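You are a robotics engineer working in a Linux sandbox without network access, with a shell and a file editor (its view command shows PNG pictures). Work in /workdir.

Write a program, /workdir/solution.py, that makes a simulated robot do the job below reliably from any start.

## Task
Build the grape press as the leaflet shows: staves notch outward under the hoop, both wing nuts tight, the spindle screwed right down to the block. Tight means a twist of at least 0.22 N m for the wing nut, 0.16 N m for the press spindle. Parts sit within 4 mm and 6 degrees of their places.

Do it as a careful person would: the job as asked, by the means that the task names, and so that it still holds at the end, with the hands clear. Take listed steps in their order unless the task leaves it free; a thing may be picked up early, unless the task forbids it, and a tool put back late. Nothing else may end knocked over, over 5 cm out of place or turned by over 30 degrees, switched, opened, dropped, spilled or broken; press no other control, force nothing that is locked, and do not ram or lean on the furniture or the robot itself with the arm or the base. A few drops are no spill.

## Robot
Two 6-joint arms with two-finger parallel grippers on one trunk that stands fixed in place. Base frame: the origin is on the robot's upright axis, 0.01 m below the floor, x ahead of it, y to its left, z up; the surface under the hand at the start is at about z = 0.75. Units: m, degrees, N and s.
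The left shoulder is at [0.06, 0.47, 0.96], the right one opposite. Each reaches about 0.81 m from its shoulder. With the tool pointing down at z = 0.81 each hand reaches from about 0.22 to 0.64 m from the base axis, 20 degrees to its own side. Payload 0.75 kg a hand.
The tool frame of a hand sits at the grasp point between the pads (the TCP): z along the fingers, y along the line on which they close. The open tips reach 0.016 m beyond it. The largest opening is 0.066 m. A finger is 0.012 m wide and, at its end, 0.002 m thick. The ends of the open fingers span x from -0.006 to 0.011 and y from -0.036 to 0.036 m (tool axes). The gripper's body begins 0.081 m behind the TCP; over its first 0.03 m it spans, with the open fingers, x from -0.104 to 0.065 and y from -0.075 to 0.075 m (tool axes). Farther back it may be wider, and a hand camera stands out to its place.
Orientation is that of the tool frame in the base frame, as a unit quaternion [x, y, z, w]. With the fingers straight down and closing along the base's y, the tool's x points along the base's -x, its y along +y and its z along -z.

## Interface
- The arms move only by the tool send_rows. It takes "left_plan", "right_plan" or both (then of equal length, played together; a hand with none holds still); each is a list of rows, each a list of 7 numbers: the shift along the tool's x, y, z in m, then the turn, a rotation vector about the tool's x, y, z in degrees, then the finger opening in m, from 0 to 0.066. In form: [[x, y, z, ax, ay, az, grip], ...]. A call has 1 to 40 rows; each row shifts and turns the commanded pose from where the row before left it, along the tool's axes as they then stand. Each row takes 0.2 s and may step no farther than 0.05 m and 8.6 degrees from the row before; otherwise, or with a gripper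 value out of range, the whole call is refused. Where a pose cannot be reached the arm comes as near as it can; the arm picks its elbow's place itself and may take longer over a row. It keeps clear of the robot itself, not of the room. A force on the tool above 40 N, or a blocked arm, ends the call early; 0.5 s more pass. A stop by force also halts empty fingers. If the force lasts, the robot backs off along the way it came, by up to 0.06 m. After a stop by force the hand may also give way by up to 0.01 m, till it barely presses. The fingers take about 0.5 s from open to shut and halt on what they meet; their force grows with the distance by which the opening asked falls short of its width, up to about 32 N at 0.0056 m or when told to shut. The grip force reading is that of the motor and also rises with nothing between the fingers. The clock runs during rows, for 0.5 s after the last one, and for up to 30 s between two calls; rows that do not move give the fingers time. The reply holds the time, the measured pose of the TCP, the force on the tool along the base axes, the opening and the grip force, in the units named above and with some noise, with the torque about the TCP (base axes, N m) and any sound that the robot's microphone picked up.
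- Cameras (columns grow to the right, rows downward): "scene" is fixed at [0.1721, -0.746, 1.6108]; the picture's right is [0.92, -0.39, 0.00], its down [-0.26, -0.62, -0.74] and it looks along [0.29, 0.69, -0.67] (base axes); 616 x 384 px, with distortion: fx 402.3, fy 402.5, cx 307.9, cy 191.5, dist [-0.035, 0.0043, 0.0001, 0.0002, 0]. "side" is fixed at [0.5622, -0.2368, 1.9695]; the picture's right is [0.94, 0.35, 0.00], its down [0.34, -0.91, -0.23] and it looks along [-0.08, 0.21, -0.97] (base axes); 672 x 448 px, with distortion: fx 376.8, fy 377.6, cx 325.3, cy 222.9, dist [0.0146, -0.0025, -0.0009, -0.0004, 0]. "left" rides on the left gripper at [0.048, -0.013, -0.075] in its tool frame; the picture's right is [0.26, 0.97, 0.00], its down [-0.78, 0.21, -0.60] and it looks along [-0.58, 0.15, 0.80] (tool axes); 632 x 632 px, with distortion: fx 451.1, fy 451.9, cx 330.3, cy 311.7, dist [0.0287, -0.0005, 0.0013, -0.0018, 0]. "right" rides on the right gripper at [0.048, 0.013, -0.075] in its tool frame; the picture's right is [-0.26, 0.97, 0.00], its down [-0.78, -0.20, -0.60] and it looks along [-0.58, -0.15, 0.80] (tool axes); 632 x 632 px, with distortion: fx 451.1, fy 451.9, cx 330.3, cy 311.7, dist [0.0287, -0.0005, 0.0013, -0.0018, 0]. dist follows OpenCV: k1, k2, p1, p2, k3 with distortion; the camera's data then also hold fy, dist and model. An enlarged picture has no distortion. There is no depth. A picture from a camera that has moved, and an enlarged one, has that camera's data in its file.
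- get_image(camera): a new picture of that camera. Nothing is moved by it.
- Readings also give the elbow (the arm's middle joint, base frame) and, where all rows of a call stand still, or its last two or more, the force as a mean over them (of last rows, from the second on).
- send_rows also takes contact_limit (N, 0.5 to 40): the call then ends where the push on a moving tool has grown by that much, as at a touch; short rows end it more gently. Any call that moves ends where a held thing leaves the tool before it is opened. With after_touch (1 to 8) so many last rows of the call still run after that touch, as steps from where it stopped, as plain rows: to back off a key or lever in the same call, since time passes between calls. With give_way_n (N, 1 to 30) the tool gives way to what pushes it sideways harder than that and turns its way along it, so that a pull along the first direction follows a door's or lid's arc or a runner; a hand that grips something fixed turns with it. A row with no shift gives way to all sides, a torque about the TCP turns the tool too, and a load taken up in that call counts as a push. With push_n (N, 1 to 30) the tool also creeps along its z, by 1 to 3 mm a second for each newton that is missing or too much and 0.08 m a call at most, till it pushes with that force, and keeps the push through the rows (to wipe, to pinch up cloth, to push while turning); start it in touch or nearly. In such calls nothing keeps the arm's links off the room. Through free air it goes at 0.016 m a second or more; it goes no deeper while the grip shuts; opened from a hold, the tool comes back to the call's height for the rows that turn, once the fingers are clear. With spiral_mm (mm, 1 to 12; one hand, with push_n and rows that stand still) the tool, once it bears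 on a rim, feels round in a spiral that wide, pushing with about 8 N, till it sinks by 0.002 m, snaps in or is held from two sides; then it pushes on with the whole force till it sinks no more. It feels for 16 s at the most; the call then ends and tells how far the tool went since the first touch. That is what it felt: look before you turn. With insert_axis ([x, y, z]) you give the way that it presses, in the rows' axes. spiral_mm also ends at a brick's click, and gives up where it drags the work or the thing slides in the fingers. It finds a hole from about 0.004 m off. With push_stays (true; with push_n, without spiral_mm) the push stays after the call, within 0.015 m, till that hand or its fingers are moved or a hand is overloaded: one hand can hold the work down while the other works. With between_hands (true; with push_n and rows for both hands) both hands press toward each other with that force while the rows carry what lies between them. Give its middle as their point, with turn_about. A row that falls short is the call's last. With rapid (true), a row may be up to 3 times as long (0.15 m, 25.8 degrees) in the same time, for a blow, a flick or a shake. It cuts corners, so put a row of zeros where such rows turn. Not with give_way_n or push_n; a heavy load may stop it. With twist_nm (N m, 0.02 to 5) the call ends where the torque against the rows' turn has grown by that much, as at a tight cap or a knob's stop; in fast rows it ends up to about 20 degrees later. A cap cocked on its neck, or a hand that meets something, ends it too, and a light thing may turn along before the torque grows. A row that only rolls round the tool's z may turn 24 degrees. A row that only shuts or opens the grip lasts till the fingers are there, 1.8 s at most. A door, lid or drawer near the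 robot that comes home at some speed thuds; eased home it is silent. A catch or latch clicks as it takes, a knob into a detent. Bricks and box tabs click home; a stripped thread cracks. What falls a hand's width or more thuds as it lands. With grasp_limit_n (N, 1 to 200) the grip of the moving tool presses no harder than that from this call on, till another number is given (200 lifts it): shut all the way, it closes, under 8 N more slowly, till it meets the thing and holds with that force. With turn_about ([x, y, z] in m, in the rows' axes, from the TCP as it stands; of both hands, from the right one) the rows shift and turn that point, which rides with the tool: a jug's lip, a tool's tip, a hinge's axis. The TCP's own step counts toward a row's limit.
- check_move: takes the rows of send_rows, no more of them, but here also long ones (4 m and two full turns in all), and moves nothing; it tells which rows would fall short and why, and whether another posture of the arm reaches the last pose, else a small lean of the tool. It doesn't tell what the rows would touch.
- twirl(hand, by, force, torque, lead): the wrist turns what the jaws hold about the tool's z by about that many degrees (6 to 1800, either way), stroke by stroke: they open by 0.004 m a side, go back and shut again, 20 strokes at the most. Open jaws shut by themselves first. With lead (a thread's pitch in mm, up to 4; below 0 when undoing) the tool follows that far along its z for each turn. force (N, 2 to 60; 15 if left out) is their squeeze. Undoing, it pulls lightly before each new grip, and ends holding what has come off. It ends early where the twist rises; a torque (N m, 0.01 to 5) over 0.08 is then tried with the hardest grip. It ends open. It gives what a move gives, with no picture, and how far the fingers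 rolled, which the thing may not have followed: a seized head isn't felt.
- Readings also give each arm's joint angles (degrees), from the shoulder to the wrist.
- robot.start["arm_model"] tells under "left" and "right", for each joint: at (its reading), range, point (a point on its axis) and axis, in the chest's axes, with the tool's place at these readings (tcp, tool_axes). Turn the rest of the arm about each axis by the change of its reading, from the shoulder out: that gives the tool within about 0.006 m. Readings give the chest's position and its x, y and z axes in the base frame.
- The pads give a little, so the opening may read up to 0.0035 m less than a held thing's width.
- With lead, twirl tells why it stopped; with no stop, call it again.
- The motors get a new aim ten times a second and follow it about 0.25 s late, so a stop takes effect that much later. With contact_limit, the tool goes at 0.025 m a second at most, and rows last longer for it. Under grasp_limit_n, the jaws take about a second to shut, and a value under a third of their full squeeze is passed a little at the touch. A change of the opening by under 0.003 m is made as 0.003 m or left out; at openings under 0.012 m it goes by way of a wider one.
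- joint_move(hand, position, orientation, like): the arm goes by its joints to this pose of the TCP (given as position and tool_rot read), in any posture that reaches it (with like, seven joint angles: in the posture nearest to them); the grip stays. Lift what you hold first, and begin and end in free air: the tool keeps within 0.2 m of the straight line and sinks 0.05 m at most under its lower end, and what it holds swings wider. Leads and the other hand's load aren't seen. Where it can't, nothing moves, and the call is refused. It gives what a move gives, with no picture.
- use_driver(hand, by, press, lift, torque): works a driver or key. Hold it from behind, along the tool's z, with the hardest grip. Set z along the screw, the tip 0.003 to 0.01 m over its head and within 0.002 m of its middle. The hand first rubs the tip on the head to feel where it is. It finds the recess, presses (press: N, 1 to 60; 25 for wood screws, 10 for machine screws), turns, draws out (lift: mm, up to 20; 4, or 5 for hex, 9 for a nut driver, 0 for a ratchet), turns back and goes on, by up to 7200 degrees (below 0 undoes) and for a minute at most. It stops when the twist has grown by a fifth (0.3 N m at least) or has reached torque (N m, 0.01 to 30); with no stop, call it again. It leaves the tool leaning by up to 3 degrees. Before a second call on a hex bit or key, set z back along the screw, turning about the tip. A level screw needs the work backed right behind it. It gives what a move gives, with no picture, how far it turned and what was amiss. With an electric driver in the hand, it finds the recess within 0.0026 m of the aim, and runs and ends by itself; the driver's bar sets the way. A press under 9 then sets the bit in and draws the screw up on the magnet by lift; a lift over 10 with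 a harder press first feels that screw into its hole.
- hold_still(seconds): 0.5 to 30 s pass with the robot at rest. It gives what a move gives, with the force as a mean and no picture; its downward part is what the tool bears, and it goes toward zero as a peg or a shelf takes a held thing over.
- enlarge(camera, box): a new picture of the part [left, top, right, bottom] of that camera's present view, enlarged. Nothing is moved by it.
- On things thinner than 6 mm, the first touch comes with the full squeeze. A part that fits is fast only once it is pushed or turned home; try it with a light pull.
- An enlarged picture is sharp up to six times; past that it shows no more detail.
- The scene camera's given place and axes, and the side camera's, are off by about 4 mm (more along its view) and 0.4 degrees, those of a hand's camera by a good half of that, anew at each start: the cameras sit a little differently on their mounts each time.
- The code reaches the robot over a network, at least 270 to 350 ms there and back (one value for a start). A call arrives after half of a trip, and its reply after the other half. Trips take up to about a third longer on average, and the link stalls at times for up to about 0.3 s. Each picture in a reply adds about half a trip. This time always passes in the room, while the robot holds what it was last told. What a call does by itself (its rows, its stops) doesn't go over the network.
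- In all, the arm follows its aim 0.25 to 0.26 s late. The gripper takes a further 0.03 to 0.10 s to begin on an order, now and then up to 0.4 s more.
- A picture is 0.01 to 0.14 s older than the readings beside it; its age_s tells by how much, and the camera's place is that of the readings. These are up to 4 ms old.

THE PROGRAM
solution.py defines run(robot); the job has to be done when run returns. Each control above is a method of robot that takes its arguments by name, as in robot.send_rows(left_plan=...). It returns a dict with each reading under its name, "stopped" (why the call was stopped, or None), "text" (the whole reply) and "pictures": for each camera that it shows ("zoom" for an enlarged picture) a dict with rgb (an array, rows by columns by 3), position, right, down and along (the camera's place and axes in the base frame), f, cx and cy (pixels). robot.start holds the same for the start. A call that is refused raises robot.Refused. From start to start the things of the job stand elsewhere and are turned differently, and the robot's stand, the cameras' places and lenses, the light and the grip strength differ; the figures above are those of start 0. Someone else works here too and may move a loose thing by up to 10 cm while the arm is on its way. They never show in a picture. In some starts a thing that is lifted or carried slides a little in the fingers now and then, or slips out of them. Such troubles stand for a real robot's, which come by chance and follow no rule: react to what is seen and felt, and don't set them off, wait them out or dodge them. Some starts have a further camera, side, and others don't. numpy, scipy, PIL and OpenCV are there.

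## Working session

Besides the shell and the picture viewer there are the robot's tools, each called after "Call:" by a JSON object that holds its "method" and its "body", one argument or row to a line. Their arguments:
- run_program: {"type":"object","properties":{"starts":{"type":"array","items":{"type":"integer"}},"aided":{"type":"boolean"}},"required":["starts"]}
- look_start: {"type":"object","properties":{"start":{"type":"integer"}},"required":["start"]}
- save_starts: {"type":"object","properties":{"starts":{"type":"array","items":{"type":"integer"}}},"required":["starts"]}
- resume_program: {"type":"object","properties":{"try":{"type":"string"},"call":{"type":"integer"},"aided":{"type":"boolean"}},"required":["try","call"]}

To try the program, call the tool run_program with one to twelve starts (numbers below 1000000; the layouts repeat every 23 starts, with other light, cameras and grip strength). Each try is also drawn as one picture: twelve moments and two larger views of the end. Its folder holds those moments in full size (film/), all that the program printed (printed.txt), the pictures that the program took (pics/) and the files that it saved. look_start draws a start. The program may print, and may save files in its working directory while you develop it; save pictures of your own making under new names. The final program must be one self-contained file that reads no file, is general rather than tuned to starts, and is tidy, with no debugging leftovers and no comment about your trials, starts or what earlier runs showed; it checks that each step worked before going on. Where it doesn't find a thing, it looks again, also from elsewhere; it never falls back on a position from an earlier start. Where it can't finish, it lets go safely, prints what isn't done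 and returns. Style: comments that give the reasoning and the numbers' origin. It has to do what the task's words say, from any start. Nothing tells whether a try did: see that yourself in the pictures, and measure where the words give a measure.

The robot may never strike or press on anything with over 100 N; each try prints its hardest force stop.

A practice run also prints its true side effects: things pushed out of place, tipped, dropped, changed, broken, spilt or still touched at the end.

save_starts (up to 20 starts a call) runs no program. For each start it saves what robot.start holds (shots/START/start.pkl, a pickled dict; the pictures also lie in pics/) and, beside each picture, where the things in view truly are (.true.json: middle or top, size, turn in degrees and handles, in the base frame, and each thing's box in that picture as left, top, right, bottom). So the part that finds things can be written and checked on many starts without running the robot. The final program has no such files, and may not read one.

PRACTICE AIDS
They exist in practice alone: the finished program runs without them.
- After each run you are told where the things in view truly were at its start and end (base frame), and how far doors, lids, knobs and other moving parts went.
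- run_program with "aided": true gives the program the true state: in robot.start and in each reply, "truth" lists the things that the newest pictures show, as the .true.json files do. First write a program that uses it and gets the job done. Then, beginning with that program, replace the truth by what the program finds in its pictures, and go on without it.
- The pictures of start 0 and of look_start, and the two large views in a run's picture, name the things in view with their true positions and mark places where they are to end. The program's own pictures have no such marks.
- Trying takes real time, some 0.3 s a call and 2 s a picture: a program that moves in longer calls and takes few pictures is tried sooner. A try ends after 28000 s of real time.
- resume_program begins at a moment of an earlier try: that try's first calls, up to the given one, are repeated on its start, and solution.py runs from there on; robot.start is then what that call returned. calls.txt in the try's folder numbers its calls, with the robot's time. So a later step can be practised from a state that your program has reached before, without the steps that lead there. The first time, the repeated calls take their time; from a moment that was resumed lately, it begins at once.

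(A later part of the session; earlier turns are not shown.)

```bash
cd /workdir && cat src/p4_plan.py
```

```text
# ---------------------------------------------------------------------------------------------
# Planning. Costs have no unit: about 1 is "a little awkward", infinite is "can't be done".
# ---------------------------------------------------------------------------------------------

AMPLE = 25  # room enough for fast moves, in which the soft arm is off its path by up to 15 mm
RUNG = 15  # between the heights of a way up
REGRASP_COST = 8
STEPS_UP = shift(np.outer([0, 25], Z))  # the hand comes and goes from straight above
# Dots stand farther apart behind the fingertips, and a wrong angle tells more there.
HAND_SLACK = np.clip(0.07 * (16 - hand_dots(0)[:, 2]), 0, 6)


def room(points, things, slack=0):
    """For each thing (row) and each set of points (column), their distance, up to AMPLE."""
    out = np.full((len(things), len(points)), float(AMPLE))
    points, slack = np.float32(points), np.broadcast_to(slack, points.shape[:2])
    low, high = points.min((0, 1)), points.max((0, 1))
    for gaps, thing in zip(out, things):
        mesh = thing.kind.mesh
        if norm(thing.middle - np.clip(thing.middle, low, high)) < mesh.radius + AMPLE:
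            local = apply(np.float32(inv(thing.pose)), points)
            near = (abs(local - np.float32(mesh.middle)) < np.ptp(mesh.corners, axis=0) / 2 + AMPLE).all(-1)
            apart = np.min([distance(solid, *local[near].T) for solid in thing.kind.solids], 0)
            if thing.kind is STAVE and thing.seat is not None:
                apart += 4  # loose in its pocket, its top gives way by that much to a fingertip
            np.minimum.at(gaps, np.nonzero(near)[0], apart - slack[near])
    return out


def strain(joints, give=0):
    """The cost of postures near a straight elbow or wrist, or near the end of the wrist's roll."""
    excess = [(60 - joints[..., 2]) / 12, (35 - joints[..., 4]) / 12, (abs(joints[..., 5]) - 145) / 15]
    return np.where(in_reach(joints, give), (np.maximum(excess, 0) ** 2).sum(0), np.inf)


def crowding(gap):
    return np.where(gap > 1, (5 / np.maximum(gap, 1)) ** 2, np.inf)


def grasp_cost(arm, tools, give=0):
    """The cost of pinching from above with a level closing line, obstacles aside."""
    cost = np.full(tools.shape[:-2], np.inf)
    fair = (tools[..., 2, 2] < -0.1 + 0.02 * give) & (abs(tools[..., 2, 1]) < 0.14 + 0.02 * give)
    if fair.any():
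        # The camera sees a held thing best from below the fingers, with the tool leaning by some 30 degrees.
        tilt = np.degrees(np.arctan2(-tools[fair][:, 2, 0], -tools[fair][:, 2, 2]))
        cost[fair] = strain(arm.solve(tools[fair]), give) + ((tilt - 30) / 35) ** 2
    return cost


def grasps_of(kind):
    """Tool poses in a thing's frame, all round each pinch, and their widths."""
    tools, widths = [], []
    for (point, line, width), sign in itertools.product(kind.pinches, (1, -1)):
        tools.append(aimed(point, heading(sign * line) - 90, np.arange(-180, 180, 10)))
        widths += [width] * len(tools[-1])
    return np.concatenate(tools), np.array(widths)


def way_up(arm, tool, foot=TIP):
    """Joint readings that take a point of the tool, the foot of what it holds, straight up rung by rung.

    Where the elbow would have to straighten, the tool leans back about that point instead: a degree
    gains some 4 mm. High up, where that no longer helps, the shoulder alone lifts on.
    """
    wrist = apply(tool, np.negative(LINKS[5]))
    shoulder = arm.shoulder + arm.faults[:3]
    leans = turn(np.outer(np.arange(0, 25, 0.25), apply(yaw(heading(wrist - shoulder)), -Y)), apply(tool, foot))
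    rises = np.arange(20)[:, None] * RUNG * Z
    near = norm(apply(leans, wrist) + rises[:, None] - shoulder, axis=2) < max(587, norm(wrist - shoulder) + 2)
    joints = arm.solve(shift(rises) @ leans[near.argmax(1)] @ tool)
    last = int(np.cumprod((near.any(1) & in_reach(joints, 8))[1:]).sum())
    joints[last:] = joints[last]
    joints[last:, 1] -= np.arange(20 - last) * np.degrees(RUNG / norm(place_of(tool) - shoulder))
    return joints


# One carry: the tool's pose in the thing's frame, the pinch's width, where the thing is to go,
# and the number of that goal (None for a spot on the table).
Carry = namedtuple('Carry', 'cost arm grasp width target goal')


class Scene:
    """What stands where, and which moves that leaves."""

    def __init__(self, arms, base):
        self.arms, self.base, self.things = arms, base, [base]
        self.table = base.pose[2, 3]

    def others(self, *left_out):
        held = [arm.held for arm in self.arms]
        return [thing for thing in self.things if thing not in left_out and thing not in held]

    def bodies(self, *left_out):
        return [thing.body for thing in self.others(*left_out)]

    def leeway(self, arm, joints):
        """For each posture, the room round forearm, open hand and what it holds."""
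        frames = arm.frames(joints)
        dots = [hand_dots(arm.gap), apply(arm.in_hand, arm.held.kind.dots)] if arm.held else [hand_dots(WIDE_OPEN)]
        points = np.concatenate([apply(frames[5], np.concatenate(dots)), apply(frames[2], LINK_DOTS)], 1)
        return np.minimum(room(points, self.others()).min(0), points[..., 2].min(1) - self.table)

    def route(self, arm, tool):
        """Joint readings that take the arm to a tool pose: up as far as needed, across, and down."""
        up, down = (way_up(arm, end, place_of(arm.in_hand) if arm.held else TIP) for end in (arm.tool, tool))
        # Along the way the arm needs to be no freer than it ever gets above its ends.
        free = [self.leeway(arm, way) for way in (up, down)]
        needed = min(AMPLE, *(gaps.max() for gaps in free)) - 2
        first, last = (np.flatnonzero(gaps > needed)[::2] for gaps in free)
        for i, j in sorted(itertools.product(first, last), key=lambda pair: sum(pair) + max(pair)):
            across = sweep([up[i], down[j]], arm)
            if self.leeway(arm, np.linspace(up[i], down[j], 2 * len(across))).min() > needed - 1:
                return np.concatenate([up[1:i + 1], across, down[:j][::-1]])
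        return np.concatenate([up[1:], sweep([up[-1], PARKED, down[-1]], arm), down[-2::-1]])

    def obstacle_cost(self, arm, grasp, opening, kind, pose, others):
        points = apply(STEPS_UP @ pose @ grasp, hand_dots(min(opening, WIDE_OPEN)))
        own = room(points, [Thing(kind, pose)], HAND_SLACK / 2).min()
        if min(own, (points[0, :, 2] - HAND_SLACK).min() - self.table) < -0.5:
            return np.inf
        return float(crowding(room(points, others, HAND_SLACK).min()))

    def spots(self, thing):
        """Poses on free patches of the table, within easy reach, in which a thing can be set down."""
        places = np.array([(x, y, self.table + 10) for x in range(290, 600, 30) for y in range(-420, 421, 30)])
        size = norm(thing.kind.mesh.corners[:, :2], axis=1).max() + (25 if thing.kind is SPINDLE else 0)
        disc = np.concatenate([apply(yaw(np.arange(0, 360, 15)), r * X) for r in np.linspace(5, size + 30, 5)])
        gaps = [room(places[:, None] + rings, self.others(thing)).min(0) for rings in (disc * size / (size + 30), disc)]
        reach = norm([places - arm.shoulder for arm in self.arms], axis=2)
        cost = crowding(gaps[0] / 3) + crowding(gaps[1] + 30) * 50 + np.maximum(240 + size - places[:, 0], 0) / 10
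        chosen = []
        for wanted in (reach.max(0), reach[0], reach[1]) * 2:  # handy for both arms, for the left, for the right
            best = np.argmin(cost + ((wanted - 480) / 80) ** 2)
            if np.isfinite(cost[best]):
                chosen.append(places[best] - 10 * Z)
            cost = np.where(norm(places - places[best], axis=1) < 70, np.inf, cost)
        rests = [thing.kind.rests[0]]
        if thing.rest is not None and abs(lean(thing.rest) - lean(rests[0])) > 45 and thing.kind is not SPINDLE:
            rests.append(thing.rest)
        turns = yaw(np.arange(0, 360 if lean(np.array(rests)).max() > 10 else thing.kind.period or 1, 15))
        return np.array([shift(place) @ way @ rest for place in chosen for way in turns for rest in rests]
                        ).reshape(-1, 4, 4)

    def plan(self, thing, goals, goal_costs=0, limit=np.inf):
        """The first carry of the cheapest way to get a thing to one of the goals, or None.

        Costs start out without obstacles; those of the best way are filled in until it stays the best.
        """
        others = self.others(thing)
        holder = next((arm for arm in self.arms if arm.held is thing), None)
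        grasps, widths = grasps_of(thing.kind)
        if holder:  # the grasp it has counts as one more, and may go a little past the limits
            grasps, widths = np.concatenate([grasps, inv(holder.in_hand)[None]]), np.r_[widths, holder.gap]
        first_spot = 1 + len(goals)
        best = None
        for regrasp in (False, True):
            if regrasp and limit < REGRASP_COST + np.min(goal_costs):
                break
            poses = np.concatenate([thing.pose[None], goals] + ([self.spots(thing)] if regrasp else []))
            cost = np.stack([grasp_cost(arm, poses[:, None] @ grasps) for arm in self.arms], 1)  # pose, arm, grasp
            if holder:
                cost[0], cost[..., -1] = np.inf, np.inf
                cost[:, self.arms.index(holder), -1] = np.r_[0, grasp_cost(holder, poses[1:] @ grasps[-1], 6)]
            cost[1:first_spot] += np.reshape(goal_costs, (-1, 1, 1))
            checked = {(0, self.arms.index(holder), len(grasps) - 1)} if holder else set()
            while True:
                last = cost[1:first_spot].min(0)
                onward = np.r_[np.inf, np.zeros(len(goals)), REGRASP_COST + (cost[first_spot:] + last).min((1, 2))]
                total = cost[0] + cost + onward[:, None, None]
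                stop, arm, grasp = np.unravel_index(total.argmin(), total.shape)
                if total.min() >= limit:
                    break
                nodes = [(0, arm, grasp), (stop, arm, grasp)]
                if stop >= first_spot:
                    second = np.unravel_index((cost[stop] + last).argmin(), last.shape)
                    nodes += [(stop, *second), (1 + cost[1:first_spot, second[0], second[1]].argmin(), *second)]
                if checked.issuperset(nodes):
                    limit = total.min()
                    best = Carry(limit, self.arms[arm], grasps[grasp], widths[grasp], poses[stop],
                                 stop - 1 if stop < first_spot else None)
                    break
                for node in set(nodes) - checked:
                    opening = widths[node[2]] + (LET_GO if 0 < node[0] < first_spot else STRADDLE)
                    cost[node] += self.obstacle_cost(self.arms[node[1]], grasps[node[2]], opening, thing.kind,
                                                     poses[node[0]], others)
                    checked.add(node)
        return best

    def pocket_costs(self, pockets):
        """For each set of filled pockets (as bits), the least cost of filling the rest.

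        Staves that are in get in the hand's way at the other pockets, so the order matters.
        """
        staves = [Thing(STAVE, pocket, pocket) for pocket in pockets]
        fixed = [thing for thing in self.things if thing.kind is not STAVE]
        grasps, widths = grasps_of(STAVE)
        loose = np.array([thing.middle for thing in self.things if thing.kind is STAVE])
        filled = (np.arange(256)[:, None] >> np.arange(8)) % 2 == 1
        step = np.full((256, 8), 1000.0)
        for arm, (k, stave) in itertools.product(self.arms, enumerate(staves)):
            # An arm that is far from the staves has to be handed each one.
            fetch = REGRASP_COST * np.mean(norm(loose - arm.shoulder, axis=1) > 700) / 2
            costs = fetch + grasp_cost(arm, stave.pose @ grasps)
            for g in np.flatnonzero(np.isfinite(costs)):
                points = apply(STEPS_UP @ stave.pose @ grasps[g], hand_dots(widths[g] + LET_GO))
                gaps = room(points, staves + fixed, HAND_SLACK).min(1)
                gap = np.minimum(np.where(filled, gaps[:8], AMPLE).min(1), gaps[8:].min())
                step[:, k] = np.minimum(step[:, k], costs[g] + crowding(gap))
        rest = np.zeros(256)
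        for bits in range(254, -1, -1):
            rest[bits] = min(step[bits, k] + rest[bits | 1 << k] for k in np.flatnonzero(~filled[bits]))
        return rest

    def viewpoints(self, arm, body, near):
        """Tool poses from which the hand's camera sees a body, the closest to it and to a posture first."""
        mesh, pose = body
        point = apply(pose, mesh.middle)
        ways = heading(point - arm.shoulder) + np.arange(-160, 161, 20)
        away, way, tilt = (a.ravel() for a in np.meshgrid([0, 40, 90, 160], ways, np.arange(-10, 71, 10)))
        tools = gazing(arm, point, max(140, 2.2 * mesh.radius + 50) + away, way, tilt)
        joints = arm.solve(tools)
        cost = strain(joints) / 2 + away / 50 + ((tilt - 25) / 30) ** 2 + abs(joints - near).max(1) / 40
        ends = np.linspace(0, 0.9, 10)[:, None]
        for k in np.argsort(cost)[:np.isfinite(cost).sum()]:
            sight = point + (place_of(tools[k] @ arm.mount) - point) * (1 - ends)
            blockers = [thing for thing in self.others() if thing.seat is None and norm(thing.middle - point) > 20]
            if self.leeway(arm, joints[k:k + 1])[0] >= AMPLE - 1 and room(sight[None], blockers).min(initial=9) > 5:
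                yield tools[k]


def gazing(arm, point, away, way, tilt):
    """Tool poses with a point so far from the camera, in the upper half of its picture, clear of the fingers."""
    seen = apply(arm.mount, np.multiply.outer(away, [0, -0.27, 0.96]))
    return aimed(point, way, tilt) @ shift(TIP - seen)
```

```bash
cd /workdir && cat src/p5_find.py src/p6_job.py dev/x1.py dev/tools.py dev/off.py dev/ed.py dev/build.py dev/plantest.py
```

```text
# ---------------------------------------------------------------------------------------------
# Finding the press, calibrating the arms on it, and finding the parts
# ---------------------------------------------------------------------------------------------

SEEN = 0.33  # the support from which a fit counts


def level(pose, height):
    return shift([*place_of(pose)[:2], height]) @ yaw(heading(pose[:3, 0]))


class Lookout:
    """Builds the scene from pictures and keeps it up to date."""

    def __init__(self, robot):
        self.robot = robot
        self.arms = [Arm(robot, name) for name in ('left', 'right')]
        self.fixed = [name for name in ('side', 'scene') if name in robot.start['pictures']]
        self.fixes = {name: np.eye(4) for name in self.fixed}  # from a fixed camera's given pose to its true one
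        self.scene = None

    def go(self, arm, tool, opening=None):
        """Take an arm to a tool pose, with the other one out of the way."""
        for other in self.arms:
            if other is not arm:
                self.park(other)
        self.drive(arm, tool, opening)

    def drive(self, arm, tool, opening=None):
        for _ in range(4):  # near a straight elbow, the joints' friction alone can stop a call
            if arm.travel(self.scene.route(arm, tool), opening):
                return
        raise Trouble(f'the {arm.name} arm keeps being stopped ({arm.stopped})')

    def park(self, arm):
        if abs(arm.joints - PARKED).max() > 8:
            self.drive(arm, arm.frames(PARKED)[5])

    def picture(self, camera):
        view = View(self.robot.get_image(camera=camera)['pictures'][camera])
        view.pose = self.fixes[camera] @ view.pose
        return view

    def enlarged(self, camera, point, width):
        """A fixed camera's picture of a patch so wide round a point, or None if that is out of its view."""
        whole = View(self.robot.start['pictures'][camera])
        whole.pose = self.fixes[camera] @ whole.pose
        centre = whole.project(point)
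        if (abs(centre - whole.size / 2) > whole.size / 2).any():
            return None
        share = np.clip(width * whole.f / norm(point - place_of(whole.pose)) / whole.size.min(), 1 / 6, 1)
        half = share * whole.size / 2
        centre = np.clip(centre, half, whole.size - half)
        view = View(self.robot.enlarge(camera=camera, box=np.int32(np.r_[centre - half, centre + half]).tolist())
                    ['pictures']['zoom'])
        view.pose = self.fixes[camera] @ view.pose
        return view

    def find_base(self):
        for arm in self.arms:
            arm.travel(sweep([arm.joints, PARKED], arm))
            arm.jump(PARKED)
        guess = shift([540, 0, 745])  # before the robot, on a table at about 0.75 m, spout towards it
        fit = locate([self.picture(camera) for camera in self.fixed], [(BASE.mesh, guess)], guess,
                     [200, 260, 0, 0, 0, 25], [200, 200, 8, 0.2, 0.2, 25], tries=12)
        pose = fit.move @ guess
        self.scene = Scene(self.arms, Thing(BASE, level(pose, np.clip(pose[2, 3], 720, 770))))
        self.middle = self.scene.base.pose @ shift(80 * Z)
        for camera in self.fixed:
            view = self.enlarged(camera, place_of(self.middle), 330)
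            fit = locate([view], [self.scene.base.body], self.middle, [20, 20, 0, 0, 0, 3], [15, 15, 15, 0.6, 0.6, 2])
            self.fixes[camera] = inv(fit.move)

    def calibrate(self, arm):
        """Look at the press base from postures as unlike each other as can be had high above the table."""
        base = self.scene.base
        point = apply(base.pose, TRAY_TOP * Z)
        away, way, tilt, roll = (a.ravel() for a in np.meshgrid(
            [270, 350, 430], heading(point - arm.shoulder) + np.arange(-50, 51, 25), [25, 40, 55, 70], [0, -70, 70, 150]))
        tools = gazing(arm, point, away, way, tilt)
        sight = point - place_of(tools @ arm.mount)
        tools = turn(sight * (roll / away)[:, None], point) @ tools
        joints = arm.solve(tools)
        dots = apply(inv(base.pose) @ tools, hand_dots(WIDE_OPEN))
        # 50 mm over the studs and short of the leaflet: the uncalibrated hand may be 25 mm off.
        joints = joints[(strain(joints) < 1) & (dots[..., 2].min(1) > STUD_TOP + 50) & (dots[..., 0].max(1) < 90)]
        chosen = [joints[abs(joints[:, [3, 5]]).sum(1).argmin()]]
        while len(chosen) < 9:
            unlike = norm((joints[:, None] - chosen) * [3, 2, 1.5, 1, 1.5, 0.6], axis=2).min(1)
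            chosen.append(joints[unlike.argmax()])
        views = []
        while chosen:
            joints = chosen.pop(abs(np.array(chosen) - arm.joints).max(1).argmin())
            self.go(arm, arm.frames(joints)[5], WIDE_OPEN if len(chosen) % 2 else 50)
            views.append(arm.look())
            span = np.array([0, 0, 25, 10, 10, 9]) * (1 if len(arm.sightings) < 4 else 0.4)
            fit = locate(views[-1:], [base.body], views[-1].pose, span, [30, 30, 30, 9, 9, 9], tries=5)
            fit = refine(views[-1:], [base.body], self.middle, [50] * 6, move=fit.move, reaches=(2,))
            if fit.support > 0.45:
                arm.sight(views[-1], fit, self.middle)
                arm.calibrate()
        if len(arm.sightings) < 5 or np.median(arm.calibrate()) > 4:
            raise Trouble(f'the {arm.name} arm could not be calibrated on the press base')
        return views


# ---------------------------------------------------------------------------------------------
# Taking and placing
# ---------------------------------------------------------------------------------------------

def above(pose, height):
    return shift(height * Z) @ pose


class Handler(Lookout):
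    """Takes parts and puts them down."""

    def inspect(self, arm, thing, near, span):
        """Look at a thing from close by and correct its pose. False if it is not there."""
        for tool in itertools.islice(self.scene.viewpoints(arm, thing.body, near), 0, 12, 6):
            self.go(arm, tool, WIDE_OPEN)
            fit = locate([arm.look()], [thing.body], shift(thing.middle), [span, span, 0, 0, 0, span],
                         [span, span, 0.7, 0.2, 0.2, span], self.scene.bodies(thing))
            if fit.support > SEEN and fit.count > 25:
                thing.pose = fit.move @ thing.pose
                return True
        return False

    def take(self, thing, carry):
        arm = carry.arm
        self.go(arm, above(thing.pose @ carry.grasp, 30), carry.width + STRADDLE)
        arm.settle(above(thing.pose @ carry.grasp, 26), within=(2, 4))
        arm.settle(thing.pose @ carry.grasp, within=(1, 1))
        fit = locate([arm.look()], [thing.body], shift(apply(arm.tool, TIP)), [3, 3, 0, 0, 0, 3],
                     [1, 1, 0.5, 0.2, 0.2, 1], self.scene.bodies(thing))
        thing.pose = fit.move @ thing.pose
        arm.settle(thing.pose @ carry.grasp, within=(0.8, 0.8))
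        arm.grip(0)
        arm.held, arm.in_hand = thing, inv(arm.tool) @ thing.pose
        arm.travel(way_up(arm, arm.tool, place_of(arm.in_hand))[1:4])
        return self.check_hold(arm)

    def check_hold(self, arm, view=None):
        thing = arm.held
        pose = arm.tool @ arm.in_hand
        fit = locate([view or arm.look()], [(thing.kind.mesh, pose)], arm.tool @ shift(TIP), [4, 0, 4, 3, 8, 3],
                     [3, 1, 3, 3, 8, 3])
        arm.in_hand = inv(arm.tool) @ fit.move @ pose
        return fit.support > SEEN

    def resight(self, arm, view):
        others = self.scene.bodies(self.scene.base) + ([(arm.held.kind.mesh, arm.tool @ arm.in_hand)] if arm.held else [])
        fit = locate([view], [self.scene.base.body], self.middle, [0] * 6, [1, 1, 1, 0.3, 0.3, 0.3], others)
        if fit.support > 0.45 and fit.count > 60:
            arm.sight(view, fit, self.middle)
            arm.calibrate()

    def release(self, arm):
        thing = arm.held
        thing.pose = arm.tool @ arm.in_hand
        arm.grip(arm.gap + LET_GO)
        arm.held = None
        arm.travel(way_up(arm, arm.tool)[1:4])
def tr(name,p):
    c=[t for t in STATE['truth'] if t['name']==name]
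    if c:
        t=min(c,key=lambda t:norm(np.array(t['centre'])*1000-p));return t['centre'],t['yaw'],t['tilt'],t['foot_top_z']
def off(arm,target): return untwist(inv(target)@arm.tool@arm.in_hand)
_settle=Arm.settle
def settle(s,tool,point=TIP,**k):
    n=STATE['n'];r=_settle(s,tool,point,**k);say('   settle',r,STATE['n']-n,apply(s.tool,point)-apply(tool,point),'q',s.joints,'drag',s.drag);return r
Arm.settle=settle
def put(job,arm,target,depth):
    foot=lambda:place_of(arm.in_hand)
    job.go(arm,above(target,depth+20)@inv(arm.in_hand))
    for h in(depth+12,depth+3):
        arm.settle(above(target,h)@inv(arm.in_hand),foot(),within=(1,1.5))
        v=arm.look();job.check_hold(arm,v);job.resight(arm,v)
    for c in job.fixed:
        z=job.enlarged(c,place_of(target),100);locate([z],[(arm.held.kind.mesh,arm.tool@arm.in_hand)],target,[0]*6,[1,1,1,1,1,1],job.scene.bodies()+arm.bodies())
    for t in range(4):
        arm.settle(above(target,depth+2)@inv(arm.in_hand),foot(),within=(.4,1))
        arm.follow(arm.line(arm.tool,above(target,depth-5)@inv(arm.in_hand),1.5));say('enter',off(arm,target))
        if off(arm,target)[2]<depth-2 or depth==0: break
    arm.follow(arm.line(arm.tool,above(target,-4)@inv(arm.in_hand),3));say('down',off(arm,target))
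    job.check_hold(arm);say('down',off(arm,target))
def move(job,things,goals,depth,gc=0,keep=False):
    for i in range(4):
        c,th=min(((job.scene.plan(t,goals,gc),t) for t in things),key=lambda x:x[0].cost if x[0] else 1e9);things=[th]
        ok=job.inspect(c.arm,th,c.arm.solve(th.pose@c.grasp),20);c=job.scene.plan(th,goals,gc)
        say('TAKE',th.kind.name,ok,c.arm.name,c.width,apply(c.grasp,TIP),'cost',round(c.cost,1),'goal',c.goal,'at',th.middle,tr(th.kind.name,th.middle))
        ok=job.take(th,c);say('held',ok,'gap',c.arm.gap,LOG[-2][2].get(c.arm.name+'_gripper_force'))
        c=job.scene.plan(th,goals,gc);say('PUT',c.goal,round(c.cost,1),untwist(c.target))
        put(job,c.arm,c.target,0 if c.goal is None else depth)
        if keep and c.goal is not None: return c
        job.release(c.arm);job.inspect(c.arm,th,c.arm.joints,4);say('LEFT',untwist(inv(c.target)@th.pose),tr(th.kind.name,th.middle))
        if c.goal is not None: th.seat=c.target;save(job,th.kind.name);return c
def survey_data(job):
    for c in job.fixed:
        for x in(380,680):
            for y in(-450,-150,150,450): job.enlarged(c,np.array([x,y,job.scene.table+30]),380)
@guarded
def run(robot):
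    job=Handler(robot);job.find_base();survey_data(job);sc=job.scene;P=sc.base.pose
    for a in job.arms: job.calibrate(a);say('cal',a.faults,a.calibrate())
    truth_things(job);save(job,'cal')
    get=lambda k:[t for t in sc.things if t.kind is k and t.seat is None]
    ring=lambda z,step,y=0:P@shift([0,y,z])@yaw(np.arange(0,360,step))
    move(job,get(PLATE),ring(50,15),0)
    pk=P@yaw(np.arange(8)*45)@shift([STAVE_RADIUS,0,32]);rest=sc.pocket_costs(pk);bits=0
    for i in range(3):
        gc=np.array([np.inf if bits>>k&1 else rest[bits|1<<k] for k in range(8)]);gc-=gc.min()
        bits|=1<<move(job,get(STAVE),pk,18,gc).goal
    move(job,get(BLOCK),ring(61,15),30)
    move(job,get(BEAM),ring(COLLAR_TOP,180),27)
# ---- development layer: logging and overlays ----
import pickle, time, os, sys, traceback
np.set_printoptions(suppress=True,linewidth=200,precision=1)
LOG=[];T0=time.time();STATE={'n':0,'clock':0,'truth':[],'k':0}
class Rec:
    def __init__(s,robot):
        s.r=robot;s.start=robot.start;s.Refused=robot.Refused;LOG.append(('start',{},dict(robot.start),0));STATE['truth']=robot.start.get('truth',[])
    def __getattr__(s,n):
        if n.startswith('_'): raise AttributeError(n)
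        def f(**k):
            r=getattr(s.r,n)(**k);STATE['n']+=1;STATE['clock']=r.get('clock',STATE['clock']);STATE['last']=r
            if r.get('truth'): STATE['truth']=r['truth']
            q=dict(r);q['pictures']={c:{a:b for a,b in p.items() if a!='rgb'} for c,p in r['pictures'].items()}
            LOG.append((n,k,q,STATE['n']))
            extra=[l for l in r['text'].split('\n') if not l.startswith(('clock','left_','right_','left joints','right joints','chest','taken'))]
            if extra and n not in('get_image','enlarge'): say('  !',n,' | '.join(extra)[:400])
            return r
        return f
def say(*a):
    with open('trace.txt','a') as f: print(f"[{STATE['n']} {STATE['clock']:.0f}s]",*a,file=f)
def draw(v,bodies,others=(),col=(0,255,0),im=None):
    if im is None: im=v.rgb.copy()
    if len(bodies):
        p,n=v.outline(bodies,others,4)
        for u in v.project(p): im[int(round(u[1])),int(round(u[0]))]=col
    return im
def snap(tag,views,bodies=(),others=()):
    STATE['k']+=1
    for i,v in enumerate(views): cv2.imwrite(f"d{STATE['n']:04d}_{STATE['k']:03d}_{tag}{i}.jpg",draw(v,bodies,others)[...,::-1],[cv2.IMWRITE_JPEG_QUALITY,92,cv2.IMWRITE_JPEG_SAMPLING_FACTOR,cv2.IMWRITE_JPEG_SAMPLING_FACTOR_444])
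_locate=locate
def locate(views,bodies,frame,span,doubt,others=(),**k):
    f=_locate(views,bodies,frame,span,doubt,others,**k);tag=sys._getframe(1).f_code.co_name
    if tag not in QUIET:
        say('   ',tag,f'sup {f.support:.2f} n {f.count}',untwist(inv(frame)@f.move@frame),'sd',np.sqrt(np.diag(inv(f.sureness+np.diag(1/np.square(doubt,dtype=float))))))
        snap(tag,views,[(m,f.move@p) for m,p in bodies],others)
    return f
QUIET=set()
KINDS={k.name:k for k in(BASE,PLATE,STAVE,HOOP,BLOCK,BEAM,NUT,SPINDLE)}
def truth_things(job):
    for t in LOG[0][2]['truth']:
        k=KINDS.get(t['name'])
        if k:
            th=Thing(k,shift([t['centre'][0]*1000,t['centre'][1]*1000,job.scene.table])@yaw(t['yaw']+(90 if k in(HOOP,BEAM) else 0))@k.rests[0]);th.rest=k.rests[0];job.scene.things.append(th)
def save(job,tag):
    T=job.scene.things
    d=dict(things=[{**t.__dict__,'kind':t.kind.name} for t in T],arms=[{**{k:v for k,v in a.__dict__.items() if k!='robot'},'held':T.index(a.held) if a.held else None} for a in job.arms],
           job={k:v for k,v in job.__dict__.items() if k not in('robot','arms','scene','views')})
    pickle.dump(d,open(f"ck_{STATE['n']}.pkl",'wb'));pickle.dump(LOG,open('log.pkl','wb'));say('CKPT',tag,f'real {time.time()-T0:.0f} cpu {time.process_time():.0f}')
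def restore(job,path):
    d=pickle.load(open(path,'rb'));T=[];K={k.name:k for k in globals().values() if isinstance(k,Kind)}
    for t in d['things']:
        th=Thing(K[t['kind']],t['pose']);th.__dict__.update({**t,'kind':K[t['kind']]});T.append(th)
    job.scene=Scene(job.arms,T[0]);job.scene.things=T;job.__dict__.update(d['job'])
    for a,x in zip(job.arms,d['arms']):
        now=a.joints;a.__dict__.update({**x,'held':None if x['held'] is None else T[x['held']]});say('resume diff',now-a.joints);a.joints=now
    STATE['n']=int(path.split('_')[-1][:-4])
def guarded(f):
    def run(robot):
        try: f(Rec(robot))
        except Exception: say(traceback.format_exc());print(traceback.format_exc()[-600:])
        finally: pickle.dump(LOG,open('log.pkl','wb'));say('END',f'real {time.time()-T0:.0f} cpu {time.process_time():.0f}')
    return run
"offline helpers"
import sys,pickle,glob,os,time,json
sys.path.insert(0,'/workdir/dev')
from core import *
import core
from mont import mont
np.set_printoptions(suppress=True,linewidth=200,precision=2)
def draw(v,bodies,others=(),k=1,col=(0,255,0),im=None):
    if im is None:
        im=v.rgb.copy();im[v.free==0,2]|=96;im=cv2.resize(im,None,fx=k,fy=k,interpolation=cv2.INTER_CUBIC)
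    if len(bodies):
        p,n=v.outline(bodies,others,4/k)
        for u in (v.project(p)+.5)*k-.5: im[int(round(u[1])),int(round(u[0]))]=col
    return im
def load(run):
    "list of (call, kwargs, state, picture)"
    run='/workdir/runs/'+run
    L=pickle.load(open(run+'/log.pkl','rb'));fs=sorted((f for f in glob.glob(run+'/pics/*.png') if not os.path.basename(f).startswith('000')),key=lambda f:int(os.path.basename(f).split('_')[0]))
    P=[];last={}
    for n,k,q,i in L:
        last.update(q)
        for c,p in q.get('pictures',{}).items():
            if n=='start': continue
            p.update(file=fs[len(P)],cam=k['camera'],zoom=c=='zoom',state=dict(last),call=i);P.append(p)
    return L,P
def pic(p): return {**p,'rgb':cv2.imread(p['file'])[...,::-1].copy()}
class Fake:
    def __init__(s,start): s.start=start
    def get_image(s,camera): return {'pictures':{camera:pic(s.p)}}
def handview(arm,p):
    arm.robot=Fake(None);arm.robot.p=p;arm.read(p['state']);return arm.look()
def sub(f,a,b,n=1):
    import glob
    f=glob.glob('/workdir/src/'+f+'*.py')[0] if '/' not in f else f
    s=open(f).read();assert s.count(a)>=1 and (n==0 or s.count(a)==n),(f,s.count(a),a[:80]);open(f,'w').write(s.replace(a,b))
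def between(f,a,z,b):
    "replace from the start of a up to (not including) z"
    import glob
    f=glob.glob('/workdir/src/'+f+'*.py')[0] if '/' not in f else f
    s=open(f).read();assert s.count(a)==1,(f,s.count(a),a);i=s.index(a);j=s.index(z,i+1) if z else len(s);open(f,'w').write(s[:i]+b+s[j:])
import sys,glob
src=''.join(open(f).read() for f in sorted(glob.glob('/workdir/src/p*.py')))
open('/workdir/dev/core.py','w').write(src)
for f in sys.argv[1:]: src+='\n\n'+open('/workdir/dev/'+f+'.py').read()
open('/workdir/solution.py','w').write(src)
compile(src,'solution.py','exec')
from off import *
LAY=pickle.load(open('/workdir/dev/layouts.pkl','rb'))
KINDS={k.name:k for k in(PLATE,STAVE,HOOP,BLOCK,BEAM,NUT,SPINDLE)}
st=pickle.load(open('/workdir/shots/0/start.pkl','rb'))
def make(s):
    arms=[Arm(Fake(st),h) for h in('left','right')];P=LAY[s]['press'];sc=Scene(arms,Thing(BASE,P))
    for t in LAY[s]['things']:
        k=KINDS.get(t['name'])
        if k:
            th=Thing(k,shift([t['centre'][0]*1000,t['centre'][1]*1000,sc.table])@yaw(t['yaw']+(90 if k in(HOOP,BEAM) else 0))@k.rests[0]);sc.things.append(th)
    return sc
def desc(c,th):
    f=lambda T:f"{np.degrees(np.arctan2(-T[2,0],-T[2,2])):.0f}"
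    return f"{c.arm.name[0]}{c.width:.0f}{'t' if apply(c.grasp,TIP)[2]>85 else ''}/{f(th.pose@c.grasp)}"+(f">{f(c.target@c.grasp)}" if th.kind is SPINDLE else '')
def do(sc,th,goals,gc=0):
    o=''
    for i in range(3):
        c=sc.plan(th,goals,gc)
        if c is None: th.pose=goals[np.argmin(gc)];th.seat=th.pose;return o+'FAIL',int(np.argmin(gc))
        o+=desc(c,th)+(f'({c.cost:.0f})' if i==0 else '')+('+' if c.goal is None else '');th.pose=c.target
        if c.goal is not None: th.seat=th.pose;return o,c.goal
if __name__=='__main__':
  for s in map(int,sys.argv[1:]):
    t=time.time();sc=make(s);P=sc.base.pose;get=lambda k:[t for t in sc.things if t.kind is k and t.seat is None]
    ring=lambda z,step,y=0:P@shift([0,y,z])@yaw(np.arange(0,360,step))
    o=['P '+do(sc,get(PLATE)[0],ring(50,15))[0]+' S']
    pk=P@yaw(np.arange(8)*45)@shift([STAVE_RADIUS,0,32]);rest=sc.pocket_costs(pk);bits=0;o[0]+=f'[{rest[0]:.0f}]'
    for i in range(8):
        gc=np.array([np.inf if bits>>k&1 else rest[bits|1<<k] for k in range(8)]);gc-=gc.min();lim=np.inf;best=get(STAVE)[0]
        for th in get(STAVE):
            c=sc.plan(th,pk,gc,lim)
            if c: lim=c.cost;best=th
        d,k=do(sc,best,pk,gc);bits|=1<<k;o.append(f'{k}:{d}')
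    for n,k,g in(('H',HOOP,ring(113,180)),('B',BLOCK,ring(61,15)),('Be',BEAM,ring(161.3,180)),('N',NUT,ring(186,15,105)),('N',NUT,ring(186,15,-105)),('Sp',SPINDLE,ring(181,15))): o.append(n+' '+do(sc,get(k)[0],g)[0])
    print(s,f'{time.time()-t:.0f}s',' '.join(o),flush=True)
```

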